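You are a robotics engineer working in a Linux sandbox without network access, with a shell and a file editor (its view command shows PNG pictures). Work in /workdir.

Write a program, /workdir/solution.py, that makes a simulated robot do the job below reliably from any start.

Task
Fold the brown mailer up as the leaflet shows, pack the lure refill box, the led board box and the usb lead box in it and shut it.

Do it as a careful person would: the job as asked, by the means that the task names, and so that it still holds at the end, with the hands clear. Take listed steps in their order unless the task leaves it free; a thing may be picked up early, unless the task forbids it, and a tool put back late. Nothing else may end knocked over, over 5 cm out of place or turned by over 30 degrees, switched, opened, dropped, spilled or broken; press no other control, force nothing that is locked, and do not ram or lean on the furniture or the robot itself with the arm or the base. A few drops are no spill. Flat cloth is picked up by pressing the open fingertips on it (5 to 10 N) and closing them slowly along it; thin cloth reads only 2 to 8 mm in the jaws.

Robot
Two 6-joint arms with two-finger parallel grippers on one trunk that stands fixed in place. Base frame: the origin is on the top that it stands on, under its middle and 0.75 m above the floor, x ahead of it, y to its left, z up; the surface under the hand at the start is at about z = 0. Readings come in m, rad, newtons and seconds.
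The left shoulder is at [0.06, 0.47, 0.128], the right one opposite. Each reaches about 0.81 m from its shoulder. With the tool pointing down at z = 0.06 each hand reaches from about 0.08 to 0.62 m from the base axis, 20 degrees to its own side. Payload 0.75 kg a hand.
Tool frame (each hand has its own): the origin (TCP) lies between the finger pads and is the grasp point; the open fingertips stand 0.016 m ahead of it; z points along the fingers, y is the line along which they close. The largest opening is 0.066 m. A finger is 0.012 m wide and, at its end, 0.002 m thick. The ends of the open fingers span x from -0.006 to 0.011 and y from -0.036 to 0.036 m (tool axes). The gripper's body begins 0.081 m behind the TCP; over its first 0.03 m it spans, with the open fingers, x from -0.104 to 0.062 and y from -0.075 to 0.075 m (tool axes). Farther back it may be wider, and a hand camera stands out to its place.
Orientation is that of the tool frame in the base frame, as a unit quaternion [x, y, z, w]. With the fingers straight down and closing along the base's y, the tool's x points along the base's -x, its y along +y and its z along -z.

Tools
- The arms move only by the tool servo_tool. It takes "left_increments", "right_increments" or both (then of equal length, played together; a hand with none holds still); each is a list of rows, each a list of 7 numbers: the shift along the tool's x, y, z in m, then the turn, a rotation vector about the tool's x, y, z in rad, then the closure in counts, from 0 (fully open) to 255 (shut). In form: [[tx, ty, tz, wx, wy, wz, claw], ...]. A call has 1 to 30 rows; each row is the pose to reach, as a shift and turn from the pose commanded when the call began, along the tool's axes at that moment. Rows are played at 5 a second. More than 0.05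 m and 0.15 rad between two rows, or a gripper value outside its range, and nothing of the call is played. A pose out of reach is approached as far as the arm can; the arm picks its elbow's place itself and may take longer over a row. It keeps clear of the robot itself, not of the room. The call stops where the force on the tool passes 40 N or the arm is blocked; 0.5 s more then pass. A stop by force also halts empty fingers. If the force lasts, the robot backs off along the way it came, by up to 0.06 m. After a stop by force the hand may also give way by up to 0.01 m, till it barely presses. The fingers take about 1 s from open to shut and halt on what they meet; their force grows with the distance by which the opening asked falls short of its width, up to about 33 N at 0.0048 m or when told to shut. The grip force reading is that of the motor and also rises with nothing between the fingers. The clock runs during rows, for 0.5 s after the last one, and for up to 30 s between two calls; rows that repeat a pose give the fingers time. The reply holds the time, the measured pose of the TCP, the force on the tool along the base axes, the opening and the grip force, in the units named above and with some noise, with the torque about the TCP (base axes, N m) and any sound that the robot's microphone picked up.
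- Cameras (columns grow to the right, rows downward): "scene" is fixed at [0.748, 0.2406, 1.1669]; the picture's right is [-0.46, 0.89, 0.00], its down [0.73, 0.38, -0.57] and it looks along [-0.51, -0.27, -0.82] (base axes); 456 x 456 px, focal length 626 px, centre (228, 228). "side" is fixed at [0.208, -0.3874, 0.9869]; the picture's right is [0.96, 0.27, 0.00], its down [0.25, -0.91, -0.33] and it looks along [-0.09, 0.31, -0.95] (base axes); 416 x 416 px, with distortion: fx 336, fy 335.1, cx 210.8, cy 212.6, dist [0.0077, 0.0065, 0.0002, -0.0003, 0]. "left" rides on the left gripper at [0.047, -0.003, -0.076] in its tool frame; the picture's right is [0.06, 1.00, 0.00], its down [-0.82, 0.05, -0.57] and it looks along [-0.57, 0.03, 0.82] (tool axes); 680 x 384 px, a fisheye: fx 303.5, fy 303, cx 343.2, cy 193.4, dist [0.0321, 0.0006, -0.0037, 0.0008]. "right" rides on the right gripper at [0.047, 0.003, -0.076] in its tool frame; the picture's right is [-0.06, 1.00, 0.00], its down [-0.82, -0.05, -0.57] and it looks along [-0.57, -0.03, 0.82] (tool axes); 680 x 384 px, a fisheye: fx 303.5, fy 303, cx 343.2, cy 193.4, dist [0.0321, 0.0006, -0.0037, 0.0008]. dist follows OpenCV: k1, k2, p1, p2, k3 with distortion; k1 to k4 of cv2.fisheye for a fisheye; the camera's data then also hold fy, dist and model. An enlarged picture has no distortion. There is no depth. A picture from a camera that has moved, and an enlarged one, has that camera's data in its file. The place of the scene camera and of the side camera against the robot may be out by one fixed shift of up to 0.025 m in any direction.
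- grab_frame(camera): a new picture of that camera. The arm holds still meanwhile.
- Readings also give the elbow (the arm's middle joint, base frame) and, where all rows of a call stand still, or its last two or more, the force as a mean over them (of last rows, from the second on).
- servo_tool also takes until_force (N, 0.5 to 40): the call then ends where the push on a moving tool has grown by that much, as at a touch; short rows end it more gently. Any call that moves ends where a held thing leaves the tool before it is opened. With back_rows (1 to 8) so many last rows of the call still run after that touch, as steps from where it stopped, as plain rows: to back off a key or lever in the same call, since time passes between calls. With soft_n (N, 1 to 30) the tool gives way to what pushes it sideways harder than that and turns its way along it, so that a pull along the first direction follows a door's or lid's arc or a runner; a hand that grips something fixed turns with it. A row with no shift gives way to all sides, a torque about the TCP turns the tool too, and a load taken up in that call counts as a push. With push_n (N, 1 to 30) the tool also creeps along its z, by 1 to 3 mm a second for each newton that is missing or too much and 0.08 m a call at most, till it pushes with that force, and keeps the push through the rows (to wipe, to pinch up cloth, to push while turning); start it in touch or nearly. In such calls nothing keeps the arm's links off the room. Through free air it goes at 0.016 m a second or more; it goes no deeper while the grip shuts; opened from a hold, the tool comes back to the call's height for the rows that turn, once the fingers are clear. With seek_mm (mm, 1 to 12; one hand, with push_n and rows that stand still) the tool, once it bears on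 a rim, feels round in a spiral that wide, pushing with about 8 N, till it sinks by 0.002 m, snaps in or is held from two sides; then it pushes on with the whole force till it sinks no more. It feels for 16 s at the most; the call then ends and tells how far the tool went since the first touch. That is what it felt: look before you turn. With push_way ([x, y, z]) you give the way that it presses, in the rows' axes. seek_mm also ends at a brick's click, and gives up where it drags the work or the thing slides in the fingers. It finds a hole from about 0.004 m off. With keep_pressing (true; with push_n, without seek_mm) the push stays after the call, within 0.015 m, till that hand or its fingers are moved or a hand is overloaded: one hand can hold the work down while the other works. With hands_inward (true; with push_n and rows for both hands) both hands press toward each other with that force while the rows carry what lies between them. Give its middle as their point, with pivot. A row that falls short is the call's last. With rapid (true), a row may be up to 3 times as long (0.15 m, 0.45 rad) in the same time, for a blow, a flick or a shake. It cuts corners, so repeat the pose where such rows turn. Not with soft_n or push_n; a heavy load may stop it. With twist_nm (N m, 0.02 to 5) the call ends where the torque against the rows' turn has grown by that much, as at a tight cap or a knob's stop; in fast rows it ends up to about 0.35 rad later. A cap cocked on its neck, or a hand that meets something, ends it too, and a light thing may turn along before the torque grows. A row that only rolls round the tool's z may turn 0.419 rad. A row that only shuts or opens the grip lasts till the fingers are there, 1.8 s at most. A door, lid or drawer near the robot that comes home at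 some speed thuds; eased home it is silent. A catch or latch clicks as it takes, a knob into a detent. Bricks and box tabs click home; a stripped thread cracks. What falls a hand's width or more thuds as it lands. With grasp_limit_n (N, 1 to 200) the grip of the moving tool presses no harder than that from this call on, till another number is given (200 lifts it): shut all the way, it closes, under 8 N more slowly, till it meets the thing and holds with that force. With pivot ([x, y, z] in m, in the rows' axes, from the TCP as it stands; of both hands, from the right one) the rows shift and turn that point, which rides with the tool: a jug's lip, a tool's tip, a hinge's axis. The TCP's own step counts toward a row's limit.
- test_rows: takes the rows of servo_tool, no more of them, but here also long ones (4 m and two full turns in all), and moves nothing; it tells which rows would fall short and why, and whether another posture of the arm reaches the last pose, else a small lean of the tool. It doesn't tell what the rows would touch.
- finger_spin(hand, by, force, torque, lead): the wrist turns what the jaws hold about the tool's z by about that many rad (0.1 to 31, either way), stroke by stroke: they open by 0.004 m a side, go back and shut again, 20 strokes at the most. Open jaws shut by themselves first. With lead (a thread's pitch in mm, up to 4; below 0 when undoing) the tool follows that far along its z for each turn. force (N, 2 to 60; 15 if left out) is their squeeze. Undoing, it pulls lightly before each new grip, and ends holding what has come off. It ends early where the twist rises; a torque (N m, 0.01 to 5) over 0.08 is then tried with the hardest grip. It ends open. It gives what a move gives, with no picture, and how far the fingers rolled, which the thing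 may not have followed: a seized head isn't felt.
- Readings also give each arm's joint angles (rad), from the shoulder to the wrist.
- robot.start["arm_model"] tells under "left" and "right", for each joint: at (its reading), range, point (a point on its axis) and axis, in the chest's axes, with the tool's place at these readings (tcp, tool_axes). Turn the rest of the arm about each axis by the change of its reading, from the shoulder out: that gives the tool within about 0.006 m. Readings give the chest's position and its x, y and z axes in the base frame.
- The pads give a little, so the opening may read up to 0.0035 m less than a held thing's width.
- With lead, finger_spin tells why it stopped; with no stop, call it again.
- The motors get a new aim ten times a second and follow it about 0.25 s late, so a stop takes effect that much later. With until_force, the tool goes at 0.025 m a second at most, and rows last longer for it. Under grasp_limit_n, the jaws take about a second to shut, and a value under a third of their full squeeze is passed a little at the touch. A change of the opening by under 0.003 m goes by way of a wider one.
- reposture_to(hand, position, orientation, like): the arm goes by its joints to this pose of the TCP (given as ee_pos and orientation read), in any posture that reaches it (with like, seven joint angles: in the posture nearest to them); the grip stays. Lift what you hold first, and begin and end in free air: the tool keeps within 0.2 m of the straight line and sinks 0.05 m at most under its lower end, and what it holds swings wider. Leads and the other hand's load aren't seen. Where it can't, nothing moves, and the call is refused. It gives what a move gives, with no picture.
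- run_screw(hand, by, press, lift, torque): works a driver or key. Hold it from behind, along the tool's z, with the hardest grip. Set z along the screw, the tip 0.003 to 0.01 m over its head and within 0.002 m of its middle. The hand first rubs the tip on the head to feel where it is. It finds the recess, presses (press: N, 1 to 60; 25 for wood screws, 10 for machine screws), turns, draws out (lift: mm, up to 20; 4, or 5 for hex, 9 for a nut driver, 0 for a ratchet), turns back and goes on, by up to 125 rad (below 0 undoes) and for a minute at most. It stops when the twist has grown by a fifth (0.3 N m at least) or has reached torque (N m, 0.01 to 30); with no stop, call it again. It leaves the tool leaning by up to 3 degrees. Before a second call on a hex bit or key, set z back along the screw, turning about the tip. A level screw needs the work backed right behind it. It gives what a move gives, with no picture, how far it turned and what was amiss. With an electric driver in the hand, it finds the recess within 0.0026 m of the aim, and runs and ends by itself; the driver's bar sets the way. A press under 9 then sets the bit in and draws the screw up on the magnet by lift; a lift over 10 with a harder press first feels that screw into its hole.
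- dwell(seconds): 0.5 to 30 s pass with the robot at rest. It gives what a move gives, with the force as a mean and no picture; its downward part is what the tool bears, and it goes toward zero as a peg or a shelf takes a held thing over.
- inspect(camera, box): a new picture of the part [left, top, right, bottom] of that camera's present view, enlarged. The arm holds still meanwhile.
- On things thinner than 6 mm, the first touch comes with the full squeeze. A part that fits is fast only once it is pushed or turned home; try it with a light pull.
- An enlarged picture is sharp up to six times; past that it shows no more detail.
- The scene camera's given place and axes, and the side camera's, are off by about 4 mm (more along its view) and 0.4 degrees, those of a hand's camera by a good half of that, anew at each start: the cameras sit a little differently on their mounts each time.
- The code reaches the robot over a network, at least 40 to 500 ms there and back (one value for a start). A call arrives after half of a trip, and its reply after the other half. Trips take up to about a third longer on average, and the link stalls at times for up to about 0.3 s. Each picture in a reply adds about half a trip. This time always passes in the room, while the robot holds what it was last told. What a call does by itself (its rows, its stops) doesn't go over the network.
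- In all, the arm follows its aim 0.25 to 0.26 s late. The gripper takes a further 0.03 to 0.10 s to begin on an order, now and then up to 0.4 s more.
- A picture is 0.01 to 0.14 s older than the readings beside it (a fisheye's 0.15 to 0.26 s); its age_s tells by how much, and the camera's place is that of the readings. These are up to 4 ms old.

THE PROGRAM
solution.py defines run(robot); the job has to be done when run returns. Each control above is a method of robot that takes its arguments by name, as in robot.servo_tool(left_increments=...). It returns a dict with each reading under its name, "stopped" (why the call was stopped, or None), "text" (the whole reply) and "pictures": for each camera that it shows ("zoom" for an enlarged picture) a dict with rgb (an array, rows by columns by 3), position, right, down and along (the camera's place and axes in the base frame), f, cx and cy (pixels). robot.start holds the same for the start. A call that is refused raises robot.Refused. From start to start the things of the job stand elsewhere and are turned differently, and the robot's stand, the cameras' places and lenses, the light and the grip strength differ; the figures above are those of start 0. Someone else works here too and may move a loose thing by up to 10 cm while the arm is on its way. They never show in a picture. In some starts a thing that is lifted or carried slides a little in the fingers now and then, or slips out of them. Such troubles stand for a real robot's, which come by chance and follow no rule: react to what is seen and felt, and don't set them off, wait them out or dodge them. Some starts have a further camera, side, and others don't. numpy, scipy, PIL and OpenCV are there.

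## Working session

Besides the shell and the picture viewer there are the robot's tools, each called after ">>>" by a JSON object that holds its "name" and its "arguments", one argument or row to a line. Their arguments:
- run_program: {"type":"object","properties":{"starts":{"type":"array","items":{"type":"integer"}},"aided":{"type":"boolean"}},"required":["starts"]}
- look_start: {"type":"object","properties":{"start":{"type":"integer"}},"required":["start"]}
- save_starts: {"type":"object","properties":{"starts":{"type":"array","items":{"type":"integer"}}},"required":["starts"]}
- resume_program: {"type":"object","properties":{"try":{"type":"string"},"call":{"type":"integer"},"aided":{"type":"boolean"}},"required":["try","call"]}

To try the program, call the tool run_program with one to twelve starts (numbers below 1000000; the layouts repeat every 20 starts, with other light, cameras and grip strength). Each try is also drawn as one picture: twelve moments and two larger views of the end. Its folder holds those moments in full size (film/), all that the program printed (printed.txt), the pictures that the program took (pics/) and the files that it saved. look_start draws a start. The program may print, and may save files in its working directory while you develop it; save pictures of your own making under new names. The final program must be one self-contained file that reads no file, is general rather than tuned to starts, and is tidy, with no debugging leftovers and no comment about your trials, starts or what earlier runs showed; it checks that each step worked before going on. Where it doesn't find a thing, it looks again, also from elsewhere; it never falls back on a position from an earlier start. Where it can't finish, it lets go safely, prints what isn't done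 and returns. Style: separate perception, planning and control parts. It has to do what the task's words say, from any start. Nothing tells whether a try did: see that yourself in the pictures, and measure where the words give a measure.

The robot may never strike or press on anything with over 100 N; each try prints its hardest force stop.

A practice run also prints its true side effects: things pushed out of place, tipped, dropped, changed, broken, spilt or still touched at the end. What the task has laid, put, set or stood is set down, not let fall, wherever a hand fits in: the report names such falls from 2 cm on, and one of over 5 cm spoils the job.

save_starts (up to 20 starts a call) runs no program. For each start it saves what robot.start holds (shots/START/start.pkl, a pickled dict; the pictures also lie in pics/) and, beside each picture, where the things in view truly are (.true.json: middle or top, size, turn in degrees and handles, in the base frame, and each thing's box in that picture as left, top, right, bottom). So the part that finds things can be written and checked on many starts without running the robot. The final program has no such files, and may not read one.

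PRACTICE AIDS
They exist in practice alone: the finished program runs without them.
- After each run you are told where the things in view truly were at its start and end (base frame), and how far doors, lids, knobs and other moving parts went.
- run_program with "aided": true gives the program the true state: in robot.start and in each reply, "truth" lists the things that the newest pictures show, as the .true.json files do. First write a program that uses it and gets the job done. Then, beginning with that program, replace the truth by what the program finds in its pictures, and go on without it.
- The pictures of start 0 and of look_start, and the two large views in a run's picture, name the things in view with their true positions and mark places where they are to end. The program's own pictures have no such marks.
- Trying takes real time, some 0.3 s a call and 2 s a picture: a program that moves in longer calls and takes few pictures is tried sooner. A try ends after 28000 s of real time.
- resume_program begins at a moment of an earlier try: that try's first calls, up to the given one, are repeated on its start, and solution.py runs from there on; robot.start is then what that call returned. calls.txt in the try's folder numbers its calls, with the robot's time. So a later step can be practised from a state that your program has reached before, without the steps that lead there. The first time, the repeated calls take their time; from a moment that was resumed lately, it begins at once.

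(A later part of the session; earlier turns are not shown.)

```bash
cd /workdir && cat src/g_bench.py src/h_job.py
```

```text
RAISED = vec(0, -0.6, 1.6, 0, 2.05, 0)
CREDIBLE, SPOTTED = 0.7, 0.5


class Bench:
    """Moves the arms about safely and looks at things; holds what is known of the scene.

    mailer is the mailer as it should be now, and seen as it was last measured; level is how high it is filled.
    """

    def __init__(self, robot):
        self.robot, self.driver = robot, Driver(robot)
        self.arms = self.driver.arms
        self.calibration, self.room, self.mailer, self.seen = Calibration(), None, None, None
        self.firsts = {name: View(picture, name, self.arms[name].read_q if name in SHOULDERS else None)
                       for name, picture in robot.start["pictures"].items()}
        self.fixed = [name for name in self.firsts if name not in SHOULDERS]
        self.first_hands = [arm.tool[:3, 3] for arm in self.arms.values()]
        self.level = CARD
        self.rng = np.random.default_rng(1)

    @property
    def chains(self):
        return {side: arm.chain for side, arm in self.arms.items()}

    @property
    def shape(self):
        return Shape(self.mailer.folds)

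    @property
    def card(self):
        return card_points(self.mailer.frames())

    # ---- Travelling ----

    def surroundings(self, side, other_at=None):
        other = self.arms[OTHER[side]]
        q, opening = other_at or (other.q, other.opening)
        return Surroundings(self.arms[side].chain, self.room, self.card, Body(other.chain, q[None], opening))

    def routes(self, goals, order, clearance):
        """Waypoints for the arms if they go to their goals (posture and opening) in this order, or None."""
        ways = {}
        for side in order:
            arm, (goal, opening) = self.arms[side], goals[side]
            around = self.surroundings(side, goals[OTHER[side]] if ways else None)
            ways[side] = around.route(arm.wanted, goal, (arm.grip, opening), clearance + 22 * arm.loaded)
            if ways[side] is None:
                return None
        return ways

    def travel(self, goals, clearances=(25, 8)):
        """Bring one arm or both to their goals; tells whether there was a way."""
        options = itertools.product(clearances, itertools.permutations(goals))
        ways = next(filter(None, (self.routes(goals, order, clearance) for clearance, order in options)), None)
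        for side, waypoints in (ways or {}).items():
            if not self.driver.swing(side, waypoints, goals[side][1]):
                self.back_off(side)
                return False
        return ways is not None

    def back_off(self, side, opening=None):
        """Draw a hand back along its fingers and a little up."""
        arm = self.arms[side]
        tool, opening = arm.tool, arm.opening if opening is None else opening
        drawn = nudged(tool, vec(*(10 * Z - 45 * tool[:3, 2]), 0, 0, 0))
        self.driver.follow(side, [Key(tool, opening), Key(drawn if joint_room(arm.chain.joints(drawn)) > -0.1 else tool, opening)])

    def parked(self, side):
        """The arm drawn up high, out of the scene camera's way and with its own camera toward the mailer."""
        chain, middle = self.arms[side].chain, self.mailer.place[:3, 3]
        way, swerves = middle - SHOULDERS[side], vec(0, -0.5, 0.5, -1, 1)
        q = RAISED + np.outer(np.clip(np.arctan2(way[1], way[0]) + swerves, -2.1, 2.1), np.eye(6)[0])
        way = middle - chain.tool(q)[:, :3, 3]
        q[:, 5] = wrap(q[:, 0] - np.arctan2(way[:, 1], way[:, 0]))
        eye = self.calibration.camera(self.firsts["scene"])[:3, 3]
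        balls = np.concatenate([chain.spheres(q), (chain.tool(q) @ vec((0, 0, -40, 1), (0, 0, -120, 1)).T)[:, :3].swapaxes(1, 2)], 1) - eye
        misses = np.linalg.norm(np.cross(balls[:, :, None], unit(self.card[::25] - eye)), axis=-1)
        return q[np.argmin(np.mean(misses.min(1) < 75, 1) + 0.06 * np.abs(swerves))]

    def is_parked(self, side):
        arm = self.arms[side]
        return np.abs(arm.wanted - self.parked(side)).max() < 0.3 and arm.grip == OPEN

    def park(self, *sides):
        for _ in range(3):
            goals = {side: (self.parked(side), OPEN) for side in sides if not self.is_parked(side)}
            if not goals or self.travel(goals):
                return
            for side in goals:
                self.back_off(side)
        raise Trouble("an arm finds no way out")

    # ---- Looking ----

    def pixels(self, source, points):
        """Where the points would now lie in a camera's whole picture, and that picture's size."""
        whole = self.firsts[source]
        camera = whole.pose
        if source in SHOULDERS:
            camera = self.arms[source].tool @ inverse(Chain(source).tool(whole.read_q)) @ whole.read_pose
        return whole.project(points, camera), vec(*whole.size)

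    def shoot(self, source, points=None):
        """A view from a camera; enlarged round the points, if any are given and they leave room for that."""
        pixels, size = self.pixels(source, np.zeros((1, 3)) if points is None else points)
        low, high = pixels.min(0), pixels.max(0)
        half = max(0.56 * (high - low).max(), 40)
        if points is None or half > 0.55 * size.min():
            picture = self.robot.grab_frame(camera=source)["pictures"][source]
        else:
            half = min(half, size.min() / 2)
            middle = np.clip((low + high) / 2, half, size - half)
            box = [int(v) for v in (*(middle - half), *(middle + half))]
            picture = self.robot.inspect(camera=source, box=box)["pictures"]["zoom"]
        view = View(picture, source, self.arms[source].read_q if source in SHOULDERS else None)
        view.pose = self.calibration.camera(view)
        view.hide_robot([(arm.chain, arm.q, arm.opening, arm.loaded) for arm in self.arms.values()], source)
        return view

    def glance(self, sources, *creases):
        """Measure the mailer with these cameras as the arms stand; tells whether it and the creases were made out."""
        sight = measure([self.shoot(source, self.card) for source in sources], self.mailer, self.seen)
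        if sight.share < CREDIBLE or sight.doubtful(creases):
            return False
        self.mailer = self.seen = sight.mailer
        return True

    def make_out(self, views):
        """The best fit to the views: of the mailer as expected or as it was before, on its floor or tipped, there or moved far."""
        def guesses():
            shapes = [self.mailer] if self.mailer is self.seen else [self.mailer, self.seen]
            shapes += [shape.folded({"tipped": not shape.folds.get("tipped")}) for shape in shapes if 0 < shape.folds["back"] < rad(65)]
            yield self.mailer, self.seen
            yield from ((shape, shape) for shape in shapes if shape.folds.get("tipped") != self.mailer.folds.get("tipped"))
            for shape in shapes if best.share < 0.7 else ():
                found = relocate(views, shape)
                yield found, self.seen.moved(found.place) if shape is self.mailer else found
            yield best.mailer, best.mailer

        best = None
        for guess in guesses():
            best = max(filter(None, (best, measure(views, *guess))), key=lambda sight: sight.share)
            if best.share >= 0.85:
                break
        return best

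    def observe(self, *creases):
        """Measure the mailer with the arms out of the way, and from elsewhere till the creases are certain."""
        self.park(*SHOULDERS)
        views = [self.shoot(source, self.card) for source in ("scene", *SHOULDERS)]
        for attempt in range(5):
            sight = self.make_out(views)
            if sight.share >= CREDIBLE:
                self.mailer = sight.mailer
                if not sight.doubtful(creases) or attempt >= 2:
                    self.seen = self.mailer
                    return
            points = self.card[CARD_PANELS == NAMES.index((sight.doubtful(creases) or ["floor"])[0])]
            views.append(self.peer(points, [view.pose[:3, 3] for view in views], self.card))
        raise Trouble("the mailer cannot be made out")

    def peer(self, points, eyes, framed):
        """A hand camera's view of the points, from a free place that shows them and is far from the eyes used so far."""
        options = []
        for side, chain in self.chains.items():
            q = viewpoints(chain, points.mean(0), (260, 380), (0, 60), 300, self.rng)[:25]
            for posture in q[self.surroundings(side).gaps(q, OPEN) > 50] if len(q) else ():
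                eye = apply(chain.tool(posture), CAMERA_AT)
                shown = np.mean(first_hit(self.mailer.frames(), eye, points)[1] > 0.98)
                options.append((shown * min(cdist([eye], eyes).min(), 250), side, posture))
        for _, side, posture in sorted(options, key=lambda option: -option[0])[:4]:
            if self.travel({side: (posture, OPEN)}, (25,)):
                view = self.shoot(side, framed)
                self.park(side)
                return view
        raise Trouble("no hand can get a better look")

    def is_inside(self, places):
        return box_gap(apply(inverse(self.mailer.place), places[..., :3, 3])[..., :2], vec(OUTER_X, BACK_Y)) < 0

    def support(self, places):
        """The height of what a small box would stand on at these places."""
        on_board = box_gap(apply(inverse(self.room.board), places[..., :3, 3])[..., :2], BOARD_SIZE[:2] / 2) < 0
        return np.where(self.is_inside(places), self.level, BOARD_SIZE[2] * on_board)

    def locate(self, parcel, near):
        """The place of a small box; the search widens round a pose, with ever more views."""
        region = near[:3, 3] * vec(1, 1, 0) + rim_spots(vec(130, 130), 0, 20, 3)
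        views = [self.shoot(source, region) for source in self.fixed]
        for attempt, reach in enumerate((130, 200, 200, 300, 300)):
            if attempt == 1:
                self.park(*SHOULDERS)
                views = [self.shoot(source) for source in self.firsts]
            elif attempt:
                views.append(self.peer(region, [view.pose[:3, 3] for view in views], None))
            found = find_parcel(views, parcel, near, reach, self.support)
            if found.score > SPOTTED:
                return found.place
        raise Trouble(f"the {parcel.name} is not to be found")

    # ---- Getting to know the scene ----

    def survey(self):
        """Draw the arms up, find blank, board and leaflet, and calibrate arms and cameras against the blank."""
        for side, arm in self.arms.items():
            self.driver.swing(side, [np.append(arm.q[0], RAISED[1:])], OPEN)
        for _ in range(3):
            views = [self.shoot(source) for source in self.fixed]
            self.mailer = self.seen = Mailer(self.search(views, find_blank, "the mailer's blank"))
            for side in SHOULDERS:
                self.driver.swing(side, [self.parked(side)], OPEN)
                views.append(self.shoot(side))
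            self.furnish(views)
            if self.calibrate():
                for view in views:
                    view.pose = self.calibration.camera(view)
                return self.furnish(views)
        raise Trouble("the cameras cannot be calibrated against the blank")

    def search(self, views, finder, what):
        """The place of a thing; while the views don't show it, the raised hands look round and add more."""
        for waist, side in [*itertools.product((0, 0.9, -0.9, 1.9, -1.9), SHOULDERS), (None, None)]:
            found = finder(views)
            if found.score > (0.6 if side else 0.4):
                return found.place
            if side:
                inward = -np.sign(SHOULDERS[side][1])
                self.driver.swing(side, [np.append(np.clip(inward + waist, -2.15, 2.15), RAISED[1:])], OPEN)
                views.append(self.shoot(side))
        raise Trouble(f"{what} is not to be found")

    def furnish(self, views):
        board = self.search(views, functools.partial(find_board, blank=self.mailer), "the board")
        leaflet = self.search(views, functools.partial(find_leaflet, blank=self.mailer), "the leaflet")
        self.room = Room(self.mailer.place, board, leaflet, self.first_hands)

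    def calibrate(self):
        """Look at the flat blank from many postures; tells whether all went well and the blank lay still."""
        def use(view):
            self.calibration.sight(view, self.mailer)
            self.mailer = self.seen = self.calibration.solve(self.mailer)
            for name, arm in self.arms.items():
                arm.chain = Chain(name, self.calibration.errors[name])

        self.calibration = Calibration()
        for source in self.fixed:
            use(self.shoot(source, self.card))
        for side, arm in self.arms.items():
            visited = []
            while self.calibration.count(side) < 7 and len(visited) < self.calibration.count(side) + 5:
                visited.append(self.fresh_viewpoint(side, visited))
                if self.travel({side: (visited[-1], OPEN)}, (25,)):
                    use(self.shoot(side))
            self.park(side)
        before = self.mailer
        return min(map(self.calibration.count, SHOULDERS)) == 7 and self.glance(self.fixed) and before.offset(self.mailer) < 5

    def fresh_viewpoint(self, side, visited):
        """A free posture that shows the blank and differs most from the visited ones."""
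        chain, around = self.arms[side].chain, self.surroundings(side)
        targets = apply(self.mailer.place, self.rng.uniform((-70, -20, 0), (70, 110, 0), (3000, 3)))
        farthest = 300 if visited else 380
        q = viewpoints(chain, targets, (farthest - 110, farthest), (0, 55), len(targets), self.rng)
        scale = vec(3, 2, 2, 1.5, 1.5, 0.7)
        novelty = cdist(q * scale, np.array(visited) * scale).min(1) if visited else -np.abs(q - self.parked(side)).sum(1)
        for candidate in q[np.argsort(-np.minimum(novelty, 2.2) - 0.2 * self.rng.random(len(q)))]:
            if around.gaps(candidate[None], OPEN)[0] > 55:
                return candidate
        raise Trouble(f"the {side} hand cannot get a look at the blank")


# ======================================================================================
# The job
# ======================================================================================

COMFORTABLE = 2.0


class Job(Bench):
    """Plans each move, plays it, and looks whether it worked."""

    def __init__(self, robot):
        super().__init__(robot)
        self.agenda = Agenda()

    def prepare(self, moves):
        """One of the moves and a plan for it; where all are awkward or impossible, the mailer is slid first."""
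        for slid in range(6):
            best, steps = None, []
            for move in moves:
                steps.append(move.step(self.shape))
                plan = steps[-1].choose(self.chains, self.room, self.mailer.place)
                if plan and plan.cost < COMFORTABLE + 0.5 * slid:
                    return move, plan
                if plan and (best is None or plan.cost < best[1].cost):
                    best = move, plan
            if slid == 5:
                break
            slides = Slides(self.shape, self.mailer.place, self.chains, self.room)
            way = next(filter(None, (slides.toward(step, best[1].cost - 0.4 if best else np.inf) for step in steps)), None)
            if way is None:
                break
            self.slide(*way)
        if best is None:
            raise Trouble(f"the arms cannot get at the mailer to {' '.join(map(str, moves[0].name))}")
        return best

    def hover(self, *choices):
        """Bring the hands to where their strokes begin and look; tells whether the mailer is still as planned for."""
        planned = self.mailer
        goals = {choice.side: (choice.joints[0], choice.strokes.openings[0]) for choice in choices}
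        self.park(*(SHOULDERS.keys() - goals.keys()))
        if not self.travel(goals, (25,)):
            self.park(*goals)
            if not self.travel(goals):
                self.observe()
                return False
        eyes = [OTHER[side] if self.arms[side].loaded else side for side in goals]
        if not self.glance(eyes) and not self.glance([*eyes, *self.fixed]):
            self.observe()
            if planned.offset(self.mailer) > 12 or not self.travel(goals):
                return False
        return planned.offset(self.mailer) < 12

    def play(self, choice, *legs, stride=9.0, **options):
        keys = choice.keys(self.mailer.place, *legs)
        return not keys or self.driver.follow(choice.side, keys, stride, **options)

    def take(self, choice):
        """From hovering to the first touch and the grip; a pinch has to feel the card."""
        arm = self.arms[choice.side]
        return (self.play(choice, "hover", "near", hold=1) and self.play(choice, "set")
                and self.play(choice, "grip", hold=1, grasp_limit_n=choice.strokes.grip[0])
                and (arm.grip != CARD or 0.3 < arm.opening < 8))

    def let_go(self, choice):
        if not self.play(choice, "back", "open", "leave") and not self.play(choice, "open", "leave"):
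            self.back_off(choice.side, choice.strokes.openings[-1])

    def slide(self, grip, places):
        """Take hold of the mailer and slide it through the places."""
        if not self.hover(grip):
            return
        arm = self.arms[grip.side]
        if self.take(grip):
            keys = [grip.keys(pose(p=Z) @ place, "grip")[0] for place in places]
            self.driver.follow(grip.side, keys, 16)
            reached = places[np.argmin([np.abs(difference(key.tool, arm.tool)) @ vec(1, 1, 1, 100, 100, 100) for key in keys])]
            self.mailer = self.mailer.moved(reached)
            self.seen = self.seen.moved(blend(reached, places[0], 0.4 * arm.push.any()))
        self.let_go(grip)
        self.check([grip.side], "front")

    def check(self, sides, crease):
        if not self.glance([*sides, "scene"], crease):
            self.observe(crease)

    def stroke(self, work, hold):
        """Play a stroke, with the other hand holding the mailer if need be; tells whether nothing stopped it."""
        def holder(leg, **options):
            return hold is None or self.play(hold, leg, **options)

        strokes = work.strokes
        if not ((hold is None or self.take(hold)) and holder("rock", stride=6, hold=2) and self.take(work)
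                and holder("down", stride=6) and holder("shift") and self.play(work, "raise")
                and self.play(work, "fold", hold=2, grasp_limit_n=strokes.grip[1])):
            return False
        if work.keys(self.mailer.place, "finish"):
            self.let_go(hold)
            self.mailer, hold = Mailer(self.mailer.place, strokes.shape_after("fold").folds), self.park(hold.side)
            if not self.play(work, "finish", stride=6, hold=4):
                return False
        if strokes.wait:
            self.robot.dwell(seconds=strokes.wait)
        self.let_go(work)
        if hold:
            self.let_go(hold)
        return True

    def carry_out(self, moves):
        """Make one of the moves and measure what came of it; gives the move."""
        for _ in range(4):
            move, (_, work, hold) = self.prepare(moves)
            choices = [work] if hold is None else [hold, work]
            if not self.hover(*choices):
                continue
            if self.stroke(work, hold):
                for arm in self.arms.values():
                    arm.boldness = 1.0
            else:
                for choice in choices[::-1]:
                    self.back_off(choice.side, max(self.arms[choice.side].opening, choice.strokes.openings[-1]))
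            self.mailer = Mailer(self.mailer.place, work.strokes.shape_after("leave").folds)
            self.check([choice.side for choice in choices], move.crease)
            return move
        raise Trouble("the hands cannot get to the mailer")

    def work_off(self, due):
        """Make moves till none is due."""
        while moves := due(self.shape):
            if self.agenda.tries[moves[0].name] >= 9:
                raise Trouble(f"it does not work to {' '.join(map(str, moves[0].name))}")
            self.driver.heard = ""
            self.agenda.note(self.carry_out(moves), self.driver.heard)

    # ---- Packing ----

    def fetch(self, parcel, pick, planned):
        """Look at the box once more from above and lift it; gives where it stood, or None if it is not in the hand."""
        side, arm = pick.side, self.arms[pick.side]
        self.park(OTHER[side])
        if not self.travel({side: (pick.joints[0], OPEN)}):
            return None
        found = find_parcel([self.shoot(side)], parcel, planned, 24, self.support)
        place = min((found.place, found.place @ planar(0, 0, np.pi)), key=lambda place: np.abs(place - planned).sum())
        if found.score < SPOTTED or joint_room(arm.chain.joints(pick.keys(place, "set")[0].tool)) < -0.05:
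            return None
        self.driver.follow(side, pick.keys(place, "hover", "near"), hold=1)
        if self.driver.follow(side, pick.keys(place, "set"), 8, hold=1):
            self.driver.follow(side, pick.keys(place, "grip"), hold=3, grasp_limit_n=pick.strokes.grip[0])
            arm.loaded = abs(arm.opening + 1.5 - parcel.size[0]) < 8
        if not arm.loaded:
            self.back_off(side, OPEN)
            return None
        self.driver.follow(side, pick.keys(place, "leave"))
        return place

    def set_down(self, side, down, opened):
        self.driver.follow(side, down, 8, hold=1)
        self.arms[side].loaded = False
        self.driver.follow(side, opened, 14)

    def put_back(self, pick, place):
        if self.travel({pick.side: (pick.joints[0], OPEN)}):
            self.set_down(pick.side, pick.keys(place, "grip"), pick.keys(place, "set") + pick.keys(place, "hover"))

    def stow(self, step):
        """Carry the box that is in the hand to the mailer and set it down in it; tells whether that could be done."""
        for _ in range(3):
            plan = step.choose(self.chains, self.room, self.mailer.place)
            if plan and self.hover(plan.work):
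                put, place = plan.work, self.mailer.place
                self.set_down(put.side, put.keys(place, "hover", "near", "set"), put.keys(place, "open", "leave"))
                return True
        return False

    def pack(self, parcel):
        """Put a box into the mailer, on top of those that are there."""
        near = self.room.board
        for _ in range(6):
            near = self.locate(parcel, near)
            if self.is_inside(near):
                return
            pick, near, step = packing(self.shape, parcel, self.level, near, self.chains, self.room)
            self.prepare([Move(("pack", parcel.name), None, lambda shape: step)])
            try:
                place = self.fetch(parcel, pick, near)
                if place is not None:
                    if self.stow(step):
                        self.level += parcel.size[2]
                        return
                    self.put_back(pick, place)
            except Slipped:
                near = self.arms[pick.side].tool
                self.back_off(pick.side, OPEN)
        raise Trouble(f"the {parcel.name} cannot be packed")
```

```bash
cd /workdir && cat mock.py exp.py harness.py solution.py lg; cat src/b_mailer.py
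```

```text
"""offline: plan the whole job on ideal kinematics.  python3 mock.py 0 1 2"""
from exp import *
import exp,harness,sys
exp.log=harness.log=dev.print=log=builtins.print
ROOMS={**pickle.load(open('my/rooms0.pkl','rb')),**pickle.load(open('my/rooms1.pkl','rb'))}
class FakeDriver(Driver):
    def __init__(s,robot):
        Driver.__init__(s,robot); s.t=0
    def play(s,side,rows,free=False,**o):
        a=s.arms[side]; c=a.commands(rows); s.t+=.2*len(c)+.8; a.command=c[-1][1]
        if joint_room(np.array([r.q for r in rows])).min()<-.15: log('   OUT OF RANGE',side)
        a.aim=a.read_q=rows[-1].q; a.grip,a.push,a.squeeze=rows[-1][1:]; a.opening=a.grip; return True
class R:
    n=0
    def __init__(s,k): s.start=pickle.load(open(f'shots/{k}/start.pkl','rb'))
    def dwell(s,seconds): pass
class Mock(Job):
    def __init__(b,k):
        Job.__init__(b,R(k)); b.driver=FakeDriver(b.robot); b.arms=b.driver.arms; T=truth_of(k); b.T=T
        b.mailer=b.seen=Mailer(tpose(T['brown mailer'])); b.room=Room(b.mailer.place,tpose(T['spares board']) if 'spares board' in T else ROOMS[k][0],ROOMS[k][1],b.first_hands); b.slid=0; b.costs=[]
        for s in SHOULDERS: b.driver.swing(s,[b.parked(s)],OPEN)
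    def glance(b,*a): b.seen=b.mailer; b.driver.t+=1; return True
    def observe(b,*a): b.park(*SHOULDERS); b.seen=b.mailer
    def locate(b,p,near):
        if p.name in b.T: return pose(p=12*Z)@tpose(b.T[p.name])@planar(0,0,np.pi/2)
        return pose(p=12*Z)@b.room.board@planar(0,88*(PARCELS.index(p)-1),np.pi/2)
    def shoot(b,*a): return None
    def prepare(b,moves):
        t=time.process_time(); mv,p=Job.prepare(b,moves); b.costs.append(round(p.cost,1))
        if V: log(' plan',mv.name,round(p.cost,2),*[notes(c) for c in p[1:] if c],f'{time.process_time()-t:.0f}s t={b.driver.t:.0f}')
        return mv,p
    def slide(b,grip,places):
        b.slid+=1
        if V: log(' slide',notes(grip),xyt(places[0]),'->',xyt(places[-1]),len(places))
        Job.slide(b,grip,places)
    def travel(b,goals,*a):
        t=time.process_time(); r=Job.travel(b,goals,*a)
        if not r and V: log('  no travel',list(goals),a,round(time.process_time()-t))
        return r
V=os.environ.get('V')
def fake_finder(): dev.find_parcel=lambda views,parcel,near,*a: Found(1,near)
def save(b,f):
    r=b.robot; b.robot=b.driver.robot=None; fs=b.firsts; b.firsts=None; pickle.dump(b.__dict__,open(f,'wb')); b.robot=b.driver.robot=r; b.firsts=fs
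def load(k,tag):
    b=Mock(k); r,fs=b.robot,b.firsts; b.__dict__.update(pickle.load(open(f'my/m{k}{tag}.pkl','rb'))); b.robot=b.driver.robot=r; b.firsts=fs; return b
if __name__=='__main__':
  import mock
  for k in map(int,sys.argv[1:]):
    b=mock.Mock(k); t=time.process_time(); r='ok'
    fake_finder()
    try:
        b.work_off(b.agenda.walls); save(b,f'my/m{k}w.pkl'); b.costs.append(f'|{b.slid}|')
        for p in PARCELS: b.pack(p)
        b.costs.append(f'|{b.slid}|'); b.work_off(b.agenda.lid)
    except Trouble as e: r='TROUBLE '+str(e)+' | '+believed(b.mailer)
    save(b,f'my/m{k}.pkl')
    log(k,r,xyt(b.mailer.place),'slides',b.slid,f'sim {b.driver.t:.0f} cpu {time.process_time()-t:.0f}',*b.costs,flush=True)
from harness import *
def notes(c): w=c.strokes.ways; return c.side[0].upper()+':'+','.join(f'{n[:3]}={w[n][c.index]:g}' for n in w.dtype.names)
def _gs(v):
    d=dict(v.__dict__); d['rgb']=d['rgb'].astype(np.uint8)
    for k in('light','brown','green'): d.pop(k,None)
    return d
def _ss(v,d):
    v.__dict__.update(d); v.rgb=v.rgb.astype(np.float32); s=cv2.GaussianBlur(v.rgb,(0,0),0.8)+8
    v.light=np.log(s.mean(2)); v.brown=np.log(s[...,0]/s[...,2]); v.green=np.log(s[...,1]/np.sqrt(s[...,0]*s[...,2]))
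View.__getstate__=_gs; View.__setstate__=_ss
def _gr(r): d=dict(r.__dict__); d.pop('fields',None); return d
Room.__getstate__=_gr
_measure=dev.measure; LAST={}
def spy_measure(V,m,s0):
    s=_measure(V,m,s0); LAST.update(V=V,m=m,s0=s0,s=s); return s
dev.measure=spy_measure
def believed(m): return ' '.join(f'{short(tname(c))}={np.degrees(a):.0f}' for c,a in m.folds.items() if a and c!='tipped')+' TIPPED'*bool(m.folds.get('tipped'))
class Dev(Job):
    loud={'fold','finish','grip','rock','down','raise','lead','shift'}; snaps=False
    def report(b,tag,m0,creases=()):
        tr=b.robot.truth; n=b.robot.n; s=LAST['s']
        pickle.dump((LAST['V'],LAST['m'],LAST['s0'],s.mailer,dict(tr)),open(f'o{n}.pkl','wb'))
        bad=[f"{short(tname(c))}={np.degrees(s.mailer.folds[c]):.0f}/{tr[tname(c)]['now']:.0f}" for c in CREASES if tr.get(tname(c),{}).get('n',0)>n-len(LAST['V']) and abs(np.degrees(s.mailer.folds[c])-tr[tname(c)]['now'])>4]
        log(f'  [{n}] {tag} sh{s.share:.2f} mv',xyt(inverse(m0.place)@s.mailer.place),*(['BAD',*bad] if bad else []),*[f'{short(tname(c))}~{d:.0f}' for c,d in s.doubts.items() if d>12 or c in creases])
    def observe(b,*names):
        m=b.mailer
        try: Job.observe(b,*names)
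        finally: b.report('seen',m,names)
    def glance(b,src,*names):
        m=b.mailer; s=Job.glance(b,src,*names); b.report('glance'+'' if s else 'NO',m,names); return s
    def prepare(b,moves):
        t=time.process_time(); mv,p=Job.prepare(b,moves)
        log(' plan',mv.name,round(p.cost,2),*[notes(c) for c in p[1:] if c],f'{time.process_time()-t:.0f}s'); return mv,p
    def slide(b,grip,places):
        log(' slide',notes(grip),xyt(places[0]),'->',xyt(places[-1]),len(places)); Job.slide(b,grip,places)
    def travel(b,goals,*a):
        r=Job.travel(b,goals,*a)
        if not r: log('  no travel',list(goals),a)
        return r
    def play(b,c,*legs,**o):
        n=b.robot.n; r=Job.play(b,c,*legs,**o)
        if b.robot.n==n: return r
        if not r or set(legs)&b.loud: show(b,c.side,'+'.join(legs)+('' if r else ' STOPPED'))
        if {'fold','finish','raise','lead','shift','down'}&set(legs) and b.snaps: b.snap()
        return r
    def snap(b,cam='scene'):
        v=b.shoot(cam,apply(b.mailer.place,[(x,y,z) for x in(-150,150) for y in(-80,80) for z in (0,120)])); cv2.imwrite(f'f{b.robot.n}.png',v.rgb[:,:,::-1].astype(np.uint8)); log('    snap',b.robot.n,b.robot.angles())
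    def carry_out(b,moves):
        mv=Job.carry_out(b,moves); b.done=getattr(b,'done',[])+[mv.name]; mark(b,believed(b.mailer))
        if b.done.count(mv.name)>=b.patience.get(mv.name,b.patience.get(mv.name[0],4)): b.stuck=mv.name
        return mv
    patience={('lift','front'):6,'roll':2}; stuck=None
    def work_off(b,due):
        def d(shape):
            m=due(shape)
            if m and m[0].name==b.stuck: raise Trouble('dev: stuck')
            return m
        return Job.work_off(b,d)
    def search(b,views,finder,what):
        def f(V):
            t=time.process_time(); r=finder(V); log('  find',what,len(V),round(r.score,2),xyt(r.place),f'{time.process_time()-t:.0f}s'); return r
        return Job.search(b,views,f,what)
    def tp(b,parcel):
        t=b.robot.truth.get(parcel.name); return t and (vec(*t['centre'])*1000).round(1).tolist()+[round(t['yaw']),'age',b.robot.n-t['n']]
    def locate(b,parcel,near):
        n=b.robot.n; r=Job.locate(b,parcel,near); log('  locate',parcel.name,xyt(r),r[2,3].round(1),'calls',b.robot.n-n,'true',b.tp(parcel)); return r
    def fetch(b,parcel,pick,planned):
        r=Job.fetch(b,parcel,pick,planned); log(f'  [{b.robot.n}] fetch',notes(pick),None if r is None else xyt(r),'op',round(b.arms[pick.side].opening,1),'true',b.tp(parcel)); return r
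    def set_down(b,side,down,opened):
        b.driver.follow(side, down, 8, hold=1); show(b,side,'down'); b.snap()
        b.arms[side].loaded = False
        b.driver.follow(side, opened, 14); b.snap()
    def key(b): return '/workdir/my/cal/%s.pkl'%'_'.join(f'{v:.0f}' for v in b.firsts['scene'].read_pose[:3,3])
    def store(b): pickle.dump((b.calibration,b.room,b.mailer,{s:(a.bias,a.friction) for s,a in b.arms.items()}),open(b.key(),'wb'))
    def survey(b):
        if not os.path.exists(b.key()): Job.survey(b); return b.store()
        for side,arm in b.arms.items(): b.driver.swing(side,[np.append(arm.q[0],RAISED[1:])],OPEN)
        b.calibration,b.room,b.mailer,S=pickle.load(open(b.key(),'rb')); b.seen=b.mailer
        for s,a in b.arms.items(): a.chain=Chain(s,b.calibration.errors[s]); a.bias,a.friction=S[s]
    def calibrate(b):
        r=Job.calibrate(b); log('  calibrated',r,xyt(b.mailer.place),[b.calibration.count(s) for s in b.calibration.errors]); return r
def resume(robot,run,n): return begin(robot,run,n,Dev)
def guarded(f):
    def run(robot):
        try: f(robot)
        except Exception: log(traceback.format_exc()[-1200:])
    return run
"""dev harness: from harness import *; b=begin(robot[,run,n]); mark(b,name)"""
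import os
os.environ.setdefault('OMP_NUM_THREADS','1')
from dev import *
import dev,builtins,time,traceback
def log(*a):
    with open('out.txt','a') as f: builtins.print(*a,file=f)
dev.print=log
def short(n): return ''.join(w[0] for w in n.split()).upper()
def self_heard(r): return {k:v for k,v in r.items() if 'sound' in k or 'hear' in k or 'micro' in k}
class Spy:
    def __init__(s,robot,n=0):
        s.robot=robot; s.start=robot.start; s.Refused=robot.Refused; s.n=n; s.truth={}; s.see(robot.start); s.t=robot.start.get('time',0); s.verbose=True
    def see(s,r):
        for t in s.truth.values(): t['old']=True
        for t in r.get('truth',[]): s.truth[t['name'].replace('brown mailer ','')]=dict(t,n=s.n)
    def __getattr__(s,name):
        def f(**k):
            s.n+=1; r=s.last=getattr(s.robot,name)(**k); s.see(r); s.t=r.get('time',s.t)
            if name in('servo_tool','dwell'):
                ex=[l for l in r['text'].split('\n') if not l.startswith(('time','left_','right_','chest','left joints','right joints','stops so far'))]
                if self_heard(r): log('   HEARD',s.n,self_heard(r))
                if ex: log('   TEXT',s.n,[e[:170] for e in ex])
            return r
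        return f
    def angles(s):
        if 'brown mailer' not in s.truth: return ''
        m=s.truth['brown mailer']
        return '| '+' '.join(f"{short(n)}={t['now']:.0f}{'?' if t.get('n',0)<s.n-3 else ''}" for n,t in sorted(s.truth.items()) if 'now' in t and abs(t['now'])>1.5)+f" | {[round(1000*c) for c in m['centre']]} {m['yaw']:.0f} t{m['tilt']}"
def mark(b,name):
    r=b.robot; b.robot=b.driver.robot=None
    os.makedirs('st',exist_ok=True); pickle.dump((b,r.truth),open(f'st/{r.n}.pkl','wb')); b.robot=b.driver.robot=r
    log(f'== {name} call {r.n} t={r.t:.0f} cpu={time.process_time():.0f}',r.angles())
def begin(robot,run=None,n=0,cls=None):
    r=Spy(robot,n)
    if run is None: return (cls or Bench)(r)
    b,tr=pickle.load(open(glob.glob(f'/workdir/runs/{run}*/st/{n}.pkl')[0],'rb')); r.truth={**tr,**r.truth}
    b.robot=b.driver.robot=r
    if cls: b.__class__=cls
    return b
def keep(b,v,name,m=None,k=1):
    cv2.imwrite(name+'.png',overlay(v,m,k) if m else v.rgb[:,:,::-1].astype(np.uint8)); pickle.dump((v,b.mailer,dict(b.robot.truth)),open(name+'.pkl','wb'))
def snap(b,name,cam='scene',at=(0,20,40),r=190):
    v=b.shoot(cam,apply(b.mailer.place,at),r); keep(b,v,name); return v
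def show(b,side,tag='',finger=0):
    a=b.arms[side]; M=b.mailer.place; T=a.tool
    log(f'[{b.robot.n}] {tag} {side[0]} tip',apply(inverse(M)@T,(0,finger*a.opening/2,TIP)).round(1),'err',(M[:3,:3].T@(T[:3,3]-a.chain.tool(a.wanted)[:3,3])).round(1),'F',(M[:3,:3].T@a.force).round(0),'op',round(a.opening,1))
def plan(b,strokes,holds=None):
    t=time.process_time(); strokes=list(strokes); holds=list(holds) if holds else None
    r=choose(strokes,holds,b.chains,b.room,b.mailer.place)
    if r is None: log('NO PLAN',[len(reachable(strokes,c,b.mailer.place)) for c in b.chains.values()],sum(bool(s.sound) for s in strokes)); raise Trouble('no plan')
    for c in r:
        if c: log('  plan',c.side,round(c.cost,2),c.stroke.notes,round(time.process_time()-t,1))
    return r
def stepwise(b,c,cuts,tag='',finger=0,stride=10.):
    keys=c.stroke.placed(b.mailer.place); b.travel(c.side,c.joints[0],keys[0].opening); i=1
    for j in list(cuts)+[len(keys)]:
        ok=b.driver.follow(c.side,keys[i:j],stride); show(b,c.side,f'{tag}{j-1}',finger); i=j
        if not ok: return False
    return True
LONG={'front':'front wall','back':'back wall','lid':'lid','tuck':'tuck flap','front ear':'front ear','back ear':'back ear','wing':'lid wing','outer':'outer wall','top':'wall top','inner':'inner wall'}
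def tname(n): return LONG[n] if isinstance(n,str) else ('left ','right ')[n[1]>0]+LONG[n[0]]
def true_folds(b):
    for c in b.fixed: b.robot.grab_frame(camera=c)
    b.mailer=b.mailer.folded({n:rad(b.robot.truth[tname(n)]['now']) for n in CREASES if tname(n) in b.robot.truth}); log('  truth',b.robot.angles())
import sys; sys.path.insert(0,'/workdir')
from exp import *
@guarded
def run(robot):
    b=begin(robot,cls=Dev); b.snaps=True; b.survey(); mark(b,'cal')
    b.patience={**b.patience,('lift','front'):8,('lift','back'):3,'roll':1,'fold':3}
    b.work_off(b.agenda.walls)
    for p in PARCELS: b.pack(p); mark(b,p.name)
    b.work_off(b.agenda.lid)
#!/bin/bash
# lg RUN START [from-pattern]
grep -v "^  File\|^    [a-z~^]* *[~^]\|^    [a-rt-z]\|^    self\|^Traceback" runs/$1_start$2/out.txt | sed -n "/${3:-.}/,\$p" | cut -c1-${W:-170}


# ======================================================================================
# The mailer: a tree of stiff panels joined by creases
# ======================================================================================
# Mailer frame: origin under the middle of the floor, x to the right, y toward the lid.

CARD = 3.0
FRONT_Y, BACK_Y, LID_Y, TUCK_Y, TUCK_END = -56.5, 56.5, 119.5, 229.1, 285.4
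OUTER_X, TOP_X, INNER_X, INNER_END = 93.3, 156.5, 163.2, 223.7
EAR_X, EAR_END, WING_X, WING_END = 90.0, 142.0, 82.0, 135.8
WALL = 63.0
SIDES = (-1, 1)


class Panel(Polygon):
    """A convex piece of card, given where it lies in the flat blank."""

    def __init__(self, parent, hinge, outward, outline):
        super().__init__(outline)
        self.parent = parent
        self.hinge = vec(*hinge, CARD / 2)
        self.outward = vec(*outward, 0)
        self.axis = np.cross(self.outward, Z)
        self.length = np.max((self.outline - hinge) @ outward)


def make_panels():
    def both_x(half):
        return half + [(-x, y) for x, y in half[::-1]]

    def both_y(half):
        return half + [(x, -y) for x, y in half[::-1]]

    panels = {
        "floor": Panel(None, (0, 0), (0, 1), both_x([(OUTER_X, FRONT_Y), (OUTER_X, BACK_Y)])),
        "front": Panel("floor", (0, FRONT_Y), (0, -1), both_x([(EAR_X, FRONT_Y), (EAR_X, FRONT_Y - WALL)])),
        "back": Panel("floor", (0, BACK_Y), (0, 1), both_x([(EAR_X, BACK_Y), (EAR_X, LID_Y)])),
        "lid": Panel("back", (0, LID_Y), (0, 1), both_x([(WING_X, LID_Y), (WING_X, TUCK_Y)])),
        "tuck": Panel("lid", (0, TUCK_Y), (0, 1), both_x(
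            [(77.2, TUCK_Y), (77.2, 263.5), (75.5, 272), (70.7, 279), (63.5, 283.7), (55, TUCK_END)])),
    }
    ear = [(EAR_X, 60.3), (138, 60.3), (EAR_END, 64), (EAR_END, 101.5), (117.5, 115.5), (EAR_X, 117.3)]
    wing = [(WING_X, 122), (90, 123), (98, 126.5), (109, 134), (118, 143), (127, 154), (WING_END, 168),
            (WING_END, 203), (WING_X, 221.5)]
    for s in SIDES:
        def add(name, parent, x, outline):
            panels[name, s] = Panel(parent, (s * x, 0), (s, 0), [(s * u, v) for u, v in outline])

        add("front ear", "front", EAR_X, [(x, -y) for x, y in ear])
        add("back ear", "back", EAR_X, ear)
        add("wing", "lid", WING_X, wing)
        add("outer", "floor", OUTER_X, both_y([(OUTER_X, 57.5), (TOP_X, 57.5)]))
        add("top", ("outer", s), TOP_X, both_y([(TOP_X, 53.7), (INNER_X, 53.7)]))
        add("inner", ("top", s), INNER_X, both_y([(INNER_X, 53.7), (INNER_END, 50.7)]))
    return panels


PANELS = make_panels()
NAMES = list(PANELS)
CREASES = NAMES[1:]


class Mailer:
    """Where the mailer stands and how far each crease is folded.

    While its back wall is only a little up, it may have tipped over onto that wall; folds["tipped"] tells so.
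    """

    def __init__(self, place, folds=None):
        self.place = place
        self.folds = dict(folds or dict.fromkeys(CREASES, 0.0))

    def folded(self, changes):
        return Mailer(self.place, {**self.folds, **changes})

    def moved(self, place):
        return Mailer(place, self.folds)

    def offset(self, other):
        """About how far the other stands from this one, at the floor's corners."""
        step = difference(self.place, other.place)
        return np.linalg.norm(step[:3]) + 100 * np.linalg.norm(step[3:])

    def frames(self):
        """For each panel, the motion from the flat blank to where it is now."""
        frames = {"floor": self.place}
        if self.folds.get("tipped"):
            frames["floor"] = self.place @ about(PANELS["back"].hinge, PANELS["back"].axis, -self.folds["back"])
        for name in CREASES:
            panel = PANELS[name]
            frames[name] = frames[panel.parent] @ about(panel.hinge, panel.axis, self.folds[name])
        return frames
```

```bash
cd /workdir && cat src/e_planning.py; ls start0 start0/pics; ls runs | tail -8; ls runs/042_start8
```

```text
# ======================================================================================
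# Planning
# ======================================================================================

NO_FORCE = np.zeros(3)
Key = namedtuple("Key", "tool opening force squeeze", defaults=(NO_FORCE, 0.0))


def dense(keys, stride, swivel):
    """The keys with more put between them, so that no step shifts or turns the tool by more than given."""
    out = [keys[0]]
    for a, b in zip(keys, keys[1:]):
        step = difference(a.tool, b.tool)
        count = int(np.ceil(max(np.linalg.norm(step[:3]) / stride, np.linalg.norm(step[3:]) / swivel,
                                np.linalg.norm(b.force - a.force) / 5, abs(b.opening - a.opening) / (5 if b.force.any() else 9), 1e-3)))
        for share in np.arange(1, count + 1) / count:
            out.append(Key(nudged(a.tool, share * step), *(u + share * (v - u) for u, v in zip(a[1:], b[1:]))))
    return out


def joint_path(waypoints, stride, swivel):
    """Joint angles along straight lines in joint space, spaced by the tool's shift and turn."""
    out = [waypoints[0]]
    for a, b in zip(waypoints, waypoints[1:]):
        shares = np.linspace(0, 1, 41)
        T = links(a + shares[:, None] * (b - a))[0]
        shift = np.linalg.norm(np.diff(T[:, :3, 3], axis=0), axis=1)
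        angle = np.arccos(np.clip((np.sum(T[1:, :3, :3] * T[:-1, :3, :3], (1, 2)) - 1) / 2, -1, 1))
        length = np.cumsum([0, *np.maximum(np.maximum(shift / stride, angle / swivel), np.abs(b - a).max() / 40 / 0.15)])
        count = max(1, int(np.ceil(length[-1])))
        out += [a + share * (b - a) for share in np.interp(np.arange(1, count + 1) / count * length[-1], length, shares)]
    return np.array(out)


def openings_along(path, first, last):
    """On a way through the air the jaws shut at once, but open only from halfway on."""
    return np.where(np.arange(len(path)) < len(path) // 2, min(first, last), last).astype(float)


def make_card_points(spacing=7.0):
    """Points that cover the blank, and the panel of each."""
    grid = np.stack(np.meshgrid(np.arange(-224, 225, spacing), np.arange(-119, 286, spacing)), -1).reshape(-1, 2)
    points, panels = [EDGES.point], [EDGES.panel]
    for index, panel in enumerate(PANELS.values()):
        inside = np.vstack([grid[panel.beyond(grid) < -2], panel.outline])
        points.append(np.column_stack([inside, np.full(len(inside), CARD / 2)]))
        panels.append(np.full(len(inside), index))
    return np.vstack(points), np.concatenate(panels)


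CARD_POINTS, CARD_PANELS = make_card_points()


def card_points(frames):
    T = np.array([frames[name] for name in NAMES])[CARD_PANELS]
    return np.einsum("nij,nj->ni", T[:, :3, :3], CARD_POINTS) + T[:, :3, 3]


def box_gap(points, half):
    excess = np.abs(points) - half
    return np.linalg.norm(np.maximum(excess, 0), axis=-1) + np.minimum(excess.max(-1), 0)


def post_gap(points, centre, radius, height):
    return np.maximum(np.linalg.norm(points[..., :2] - centre[:2], axis=-1) - radius, points[..., 2] - height)


class Room:
    """The things that stay where they are. Gaps are measured from any stack of points."""

    CELL, CORNER, CELLS = 6.0, vec(-300, -620, 3), (190, 207, 60)

    def __init__(self, blank, board, leaflet, hands):
        """The table is only trusted under the hands' first places and a little beyond what stands on it."""
        self.board, self.leaflet = board, leaflet
        corners = vec((-1, -1, 0), (-1, 1, 0), (1, 1, 0), (1, -1, 0)) / 2
        feet = [apply(blank, EDGES.point), apply(board, corners * BOARD_SIZE), apply(leaflet, corners * LEAFLET_SIZE),
                0.93 * np.array(hands), *(shoulder + corners * 2 * BASE_RADIUS for shoulder in SHOULDERS.values())]
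        self.table = Polygon(np.vstack(feet)[:, :2])
        self.table.offsets += 40

    @staticmethod
    def pole_gap(points):
        way = unit(POLE_HIGH - POLE_LOW)
        offset = points - POLE_LOW
        shaft = np.linalg.norm(offset - np.maximum(offset @ way, 0)[..., None] * way, axis=-1) - POLE_RADIUS
        return np.minimum(shaft, post_gap(points, POLE_LOW, FOOT_RADIUS, POLE_LOW[2]))

    @staticmethod
    def base_gap(points):
        points = np.concatenate([points[..., :1], np.abs(points[..., 1:2]), points[..., 2:]], -1)
        shoulder = SHOULDERS["left"]
        return np.minimum.reduce([post_gap(points, shoulder, BASE_RADIUS, 170), post_gap(points, shoulder, PLATE_RADIUS, 25),
                                  box_gap(points - (shoulder * vec(1, 1, 0) - 135 * X), vec(75, 55, 75))])

    def things_gap(self, points):
        local = apply(inverse(self.board), points)
        board = np.minimum(box_gap(local, BOARD_SIZE * vec(0.5, 0.5, 1)), box_gap(local, vec(52, 128, 30)))
        local = apply(inverse(self.leaflet), points)
        slope = (local + LEAFLET_SIZE[1] / 2 * Y) @ unit(vec(0, -LEAFLET_SIZE[2], LEAFLET_RUN))
        return np.minimum(board, np.maximum(box_gap(local, LEAFLET_SIZE * vec(0.5, 0.5, 1)), slope) - 10)

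    def gap(self, points):
        """The robot keeps some distance from itself, which counts as part of it."""
        return np.minimum(np.minimum(self.pole_gap(points), self.base_gap(points)) - 15, self.things_gap(points))

    def fields(self):
        """The gap on a grid, for a hand and for card. Card that lies flat passes under the robot's feet."""
        points = np.moveaxis(np.indices(self.CELLS, np.float32), 0, -1) * self.CELL + self.CORNER
        pole, base, things = (np.array([gap(layer) for layer in points], np.float32)
                              for gap in (self.pole_gap, self.base_gap, self.things_gap))
        for_hand = np.minimum(np.minimum(pole, base) - 15, things)
        pole[:, :, 0], base[:, :, 0] = np.inf, base[:, :, 0] + 45
        return {"hand": for_hand, "card": np.minimum(np.minimum(pole, base), things)}

    def coarse_gap(self, points, of="hand"):
        cells = np.moveaxis((points - self.CORNER) / self.CELL + 0.5, -1, 0).astype(int)
        return self.fields[of].ravel()[np.ravel_multi_index(cells, self.CELLS, mode="clip")]

    def card_gap(self, places, points):
        """For a stack of places: how far these points of the mailer are from the fixed things."""
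        points = points[np.unique(np.round(points / 22), axis=0, return_index=True)[1]]
        return np.concatenate([self.coarse_gap(points @ np.swapaxes(part[:, :3, :3], 1, 2) + part[:, None, :3, 3], "card").min(1)
                               for part in np.array_split(places, len(places) // 1000 + 1)])

    def support(self, places, spots):
        """For a stack of places: how far these spots of the mailer's plane lie within the table's rim."""
        xy = spots @ np.swapaxes(places[:, :2, :2], 1, 2) + places[:, None, :2, 3]
        return -self.table.beyond(xy).max(1)

    def arm_gap(self, chain, q, opening, coarse=False):
        """For a stack of postures: how far hand and arm are from the fixed things."""
        skin, balls = hand_skin(chain.tool(q), opening), chain.spheres(q)
        arm = np.minimum(np.minimum(self.pole_gap(balls) - 15, self.things_gap(balls)), balls[..., 2]) - ARM_RADII
        return np.minimum((self.coarse_gap if coarse else self.gap)(skin).min((-1, -2)), arm.min(-1))


class Surroundings:
    """All that one arm has to keep clear of while it travels: room, table, card and the other arm."""

    def __init__(self, chain, room, card, other):
        self.chain, self.room, self.card, self.other = chain, room, card, other

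    def gaps(self, path, opening):
        body = Body(self.chain, path, opening)
        gaps = np.minimum.reduce([self.room.arm_gap(self.chain, path, opening), body.skins[..., 2].min(1), body.gaps(self.other) - 32])
        for i, (T, opening, balls) in enumerate(zip(body.tools, body.openings, body.balls)):
            gaps[i] = min(gaps[i], hand_distances(T, opening, self.card).min(),
                          (cdist(self.card[::5], balls[6:]) - ARM_RADII[6:]).min())
        return gaps

    def passable(self, waypoints, openings, ends, clearance):
        """Whether the way keeps so far clear; near its ends it may be as tight as they are."""
        for stride in (70, 20):
            path = joint_path(waypoints, stride, stride / 200)
            travel = np.cumsum([0, *np.linalg.norm(np.diff(self.chain.tool(path)[:, :3, 3], axis=0), axis=1)])
            needed = np.minimum(ends[0] + clearance / 170 * travel, ends[1] + clearance / 170 * (travel[-1] - travel)) - 3
            if np.any(self.gaps(path, openings_along(path, *openings)) < np.minimum(needed, clearance)):
                return False
        return True

    def route(self, start, goal, openings, clearance):
        """Waypoints in joint space from start to goal, or None."""
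        ends = self.gaps(np.array([start, goal]), vec(min(openings), openings[1]))
        rng = np.random.default_rng(0)

        def drawn_off(q, up, back):
            T = self.chain.tool(q)
            return np.clip(self.chain.joints(nudged(T, vec(*(up * Z - back * T[:3, 2]), 0, 0, 0))), JOINT_LOW, JOINT_HIGH)

        def ways_out(q):
            tucked = q - vec(0, 0.45, -0.3, 0, 0, 0)
            return [[], [drawn_off(q, 60, 0)], [drawn_off(q, 30, 60)], [drawn_off(q, 150, 0)], [drawn_off(q, 90, 90)],
                    [drawn_off(q, 40, 30), np.clip(tucked, JOINT_LOW, JOINT_HIGH)]]

        options = [a + b[::-1] for a in ways_out(start) for b in ways_out(goal)]
        for _ in range(90):
            high = (start + goal) / 2 + rng.normal(0, [0.5, 0.2, 0.3, 0.4, 0.3, 0.5]) - vec(0, 0.6, 0, 0, 0, 0)
            a, b = (ways_out(q)[rng.integers(6)] for q in (start, goal))
            options.append(a + [np.clip(high, JOINT_LOW, JOINT_HIGH)] + b[::-1])
        options = [[start, *vias, goal] for vias in options]
        for waypoints in sorted(options, key=lambda w: np.abs(np.diff(w, axis=0) * vec(2, 2, 2, 1, 1, 0.6)).max(1).sum()):
            if self.passable(waypoints, openings, ends, clearance):
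                return waypoints[1:]
        return None


def viewpoints(chain, target, distances, tilts, count, rng):
    """Postures in which the hand's camera looks at the target."""
    azimuth, roll = rng.uniform(-np.pi, np.pi, (2, count))
    tilt = rad(rng.uniform(*tilts, count))
    camera = spin(2, azimuth) @ spin(1, np.pi - tilt) @ spin(2, roll)
    R = camera @ turn(Y * np.arctan2(-CAMERA_LOOKS[0], CAMERA_LOOKS[2]) * 0.75)
    eye = target - rng.uniform(*distances, (count, 1)) * camera[..., 2]
    q = chain.joints(stack_poses(R, eye - R @ CAMERA_AT))
    return q[joint_room(q) > 0.05]
start0:
pics

start0/pics:
000_left.json
000_left.png
000_right.json
000_right.png
000_scene.json
000_scene.png
000_side.json
000_side.png
039_start4
039_start8
040_start4
040_start8
041_start4
041_start8
042_start4
042_start8
calls.txt
f10.png
f115.png
f12.png
f132.png
f157.png
f173.png
f189.png
f205.png
f22.png
f231.png
f233.png
f235.png
f237.png
f24.png
f241.png
f259.png
f261.png
f263.png
f265.png
f269.png
f35.png
f45.png
f54.png
f68.png
f70.png
f72.png
f90.png
film
film.png
o105.pkl
o109.pkl
o121.pkl
o126.pkl
o138.pkl
o141.pkl
o147.pkl
o15.pkl
o151.pkl
o163.pkl
o167.pkl
o17.pkl
o179.pkl
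o183.pkl
o195.pkl
o199.pkl
o210.pkl
o214.pkl
o221.pkl
o225.pkl
o245.pkl
o249.pkl
o253.pkl
o27.pkl
o273.pkl
o29.pkl
o292.pkl
o38.pkl
o40.pkl
o48.pkl
o5.pkl
o50.pkl
o58.pkl
o62.pkl
o78.pkl
o83.pkl
o96.pkl
o99.pkl
out.txt
pics
printed.txt
solution.py
st
```

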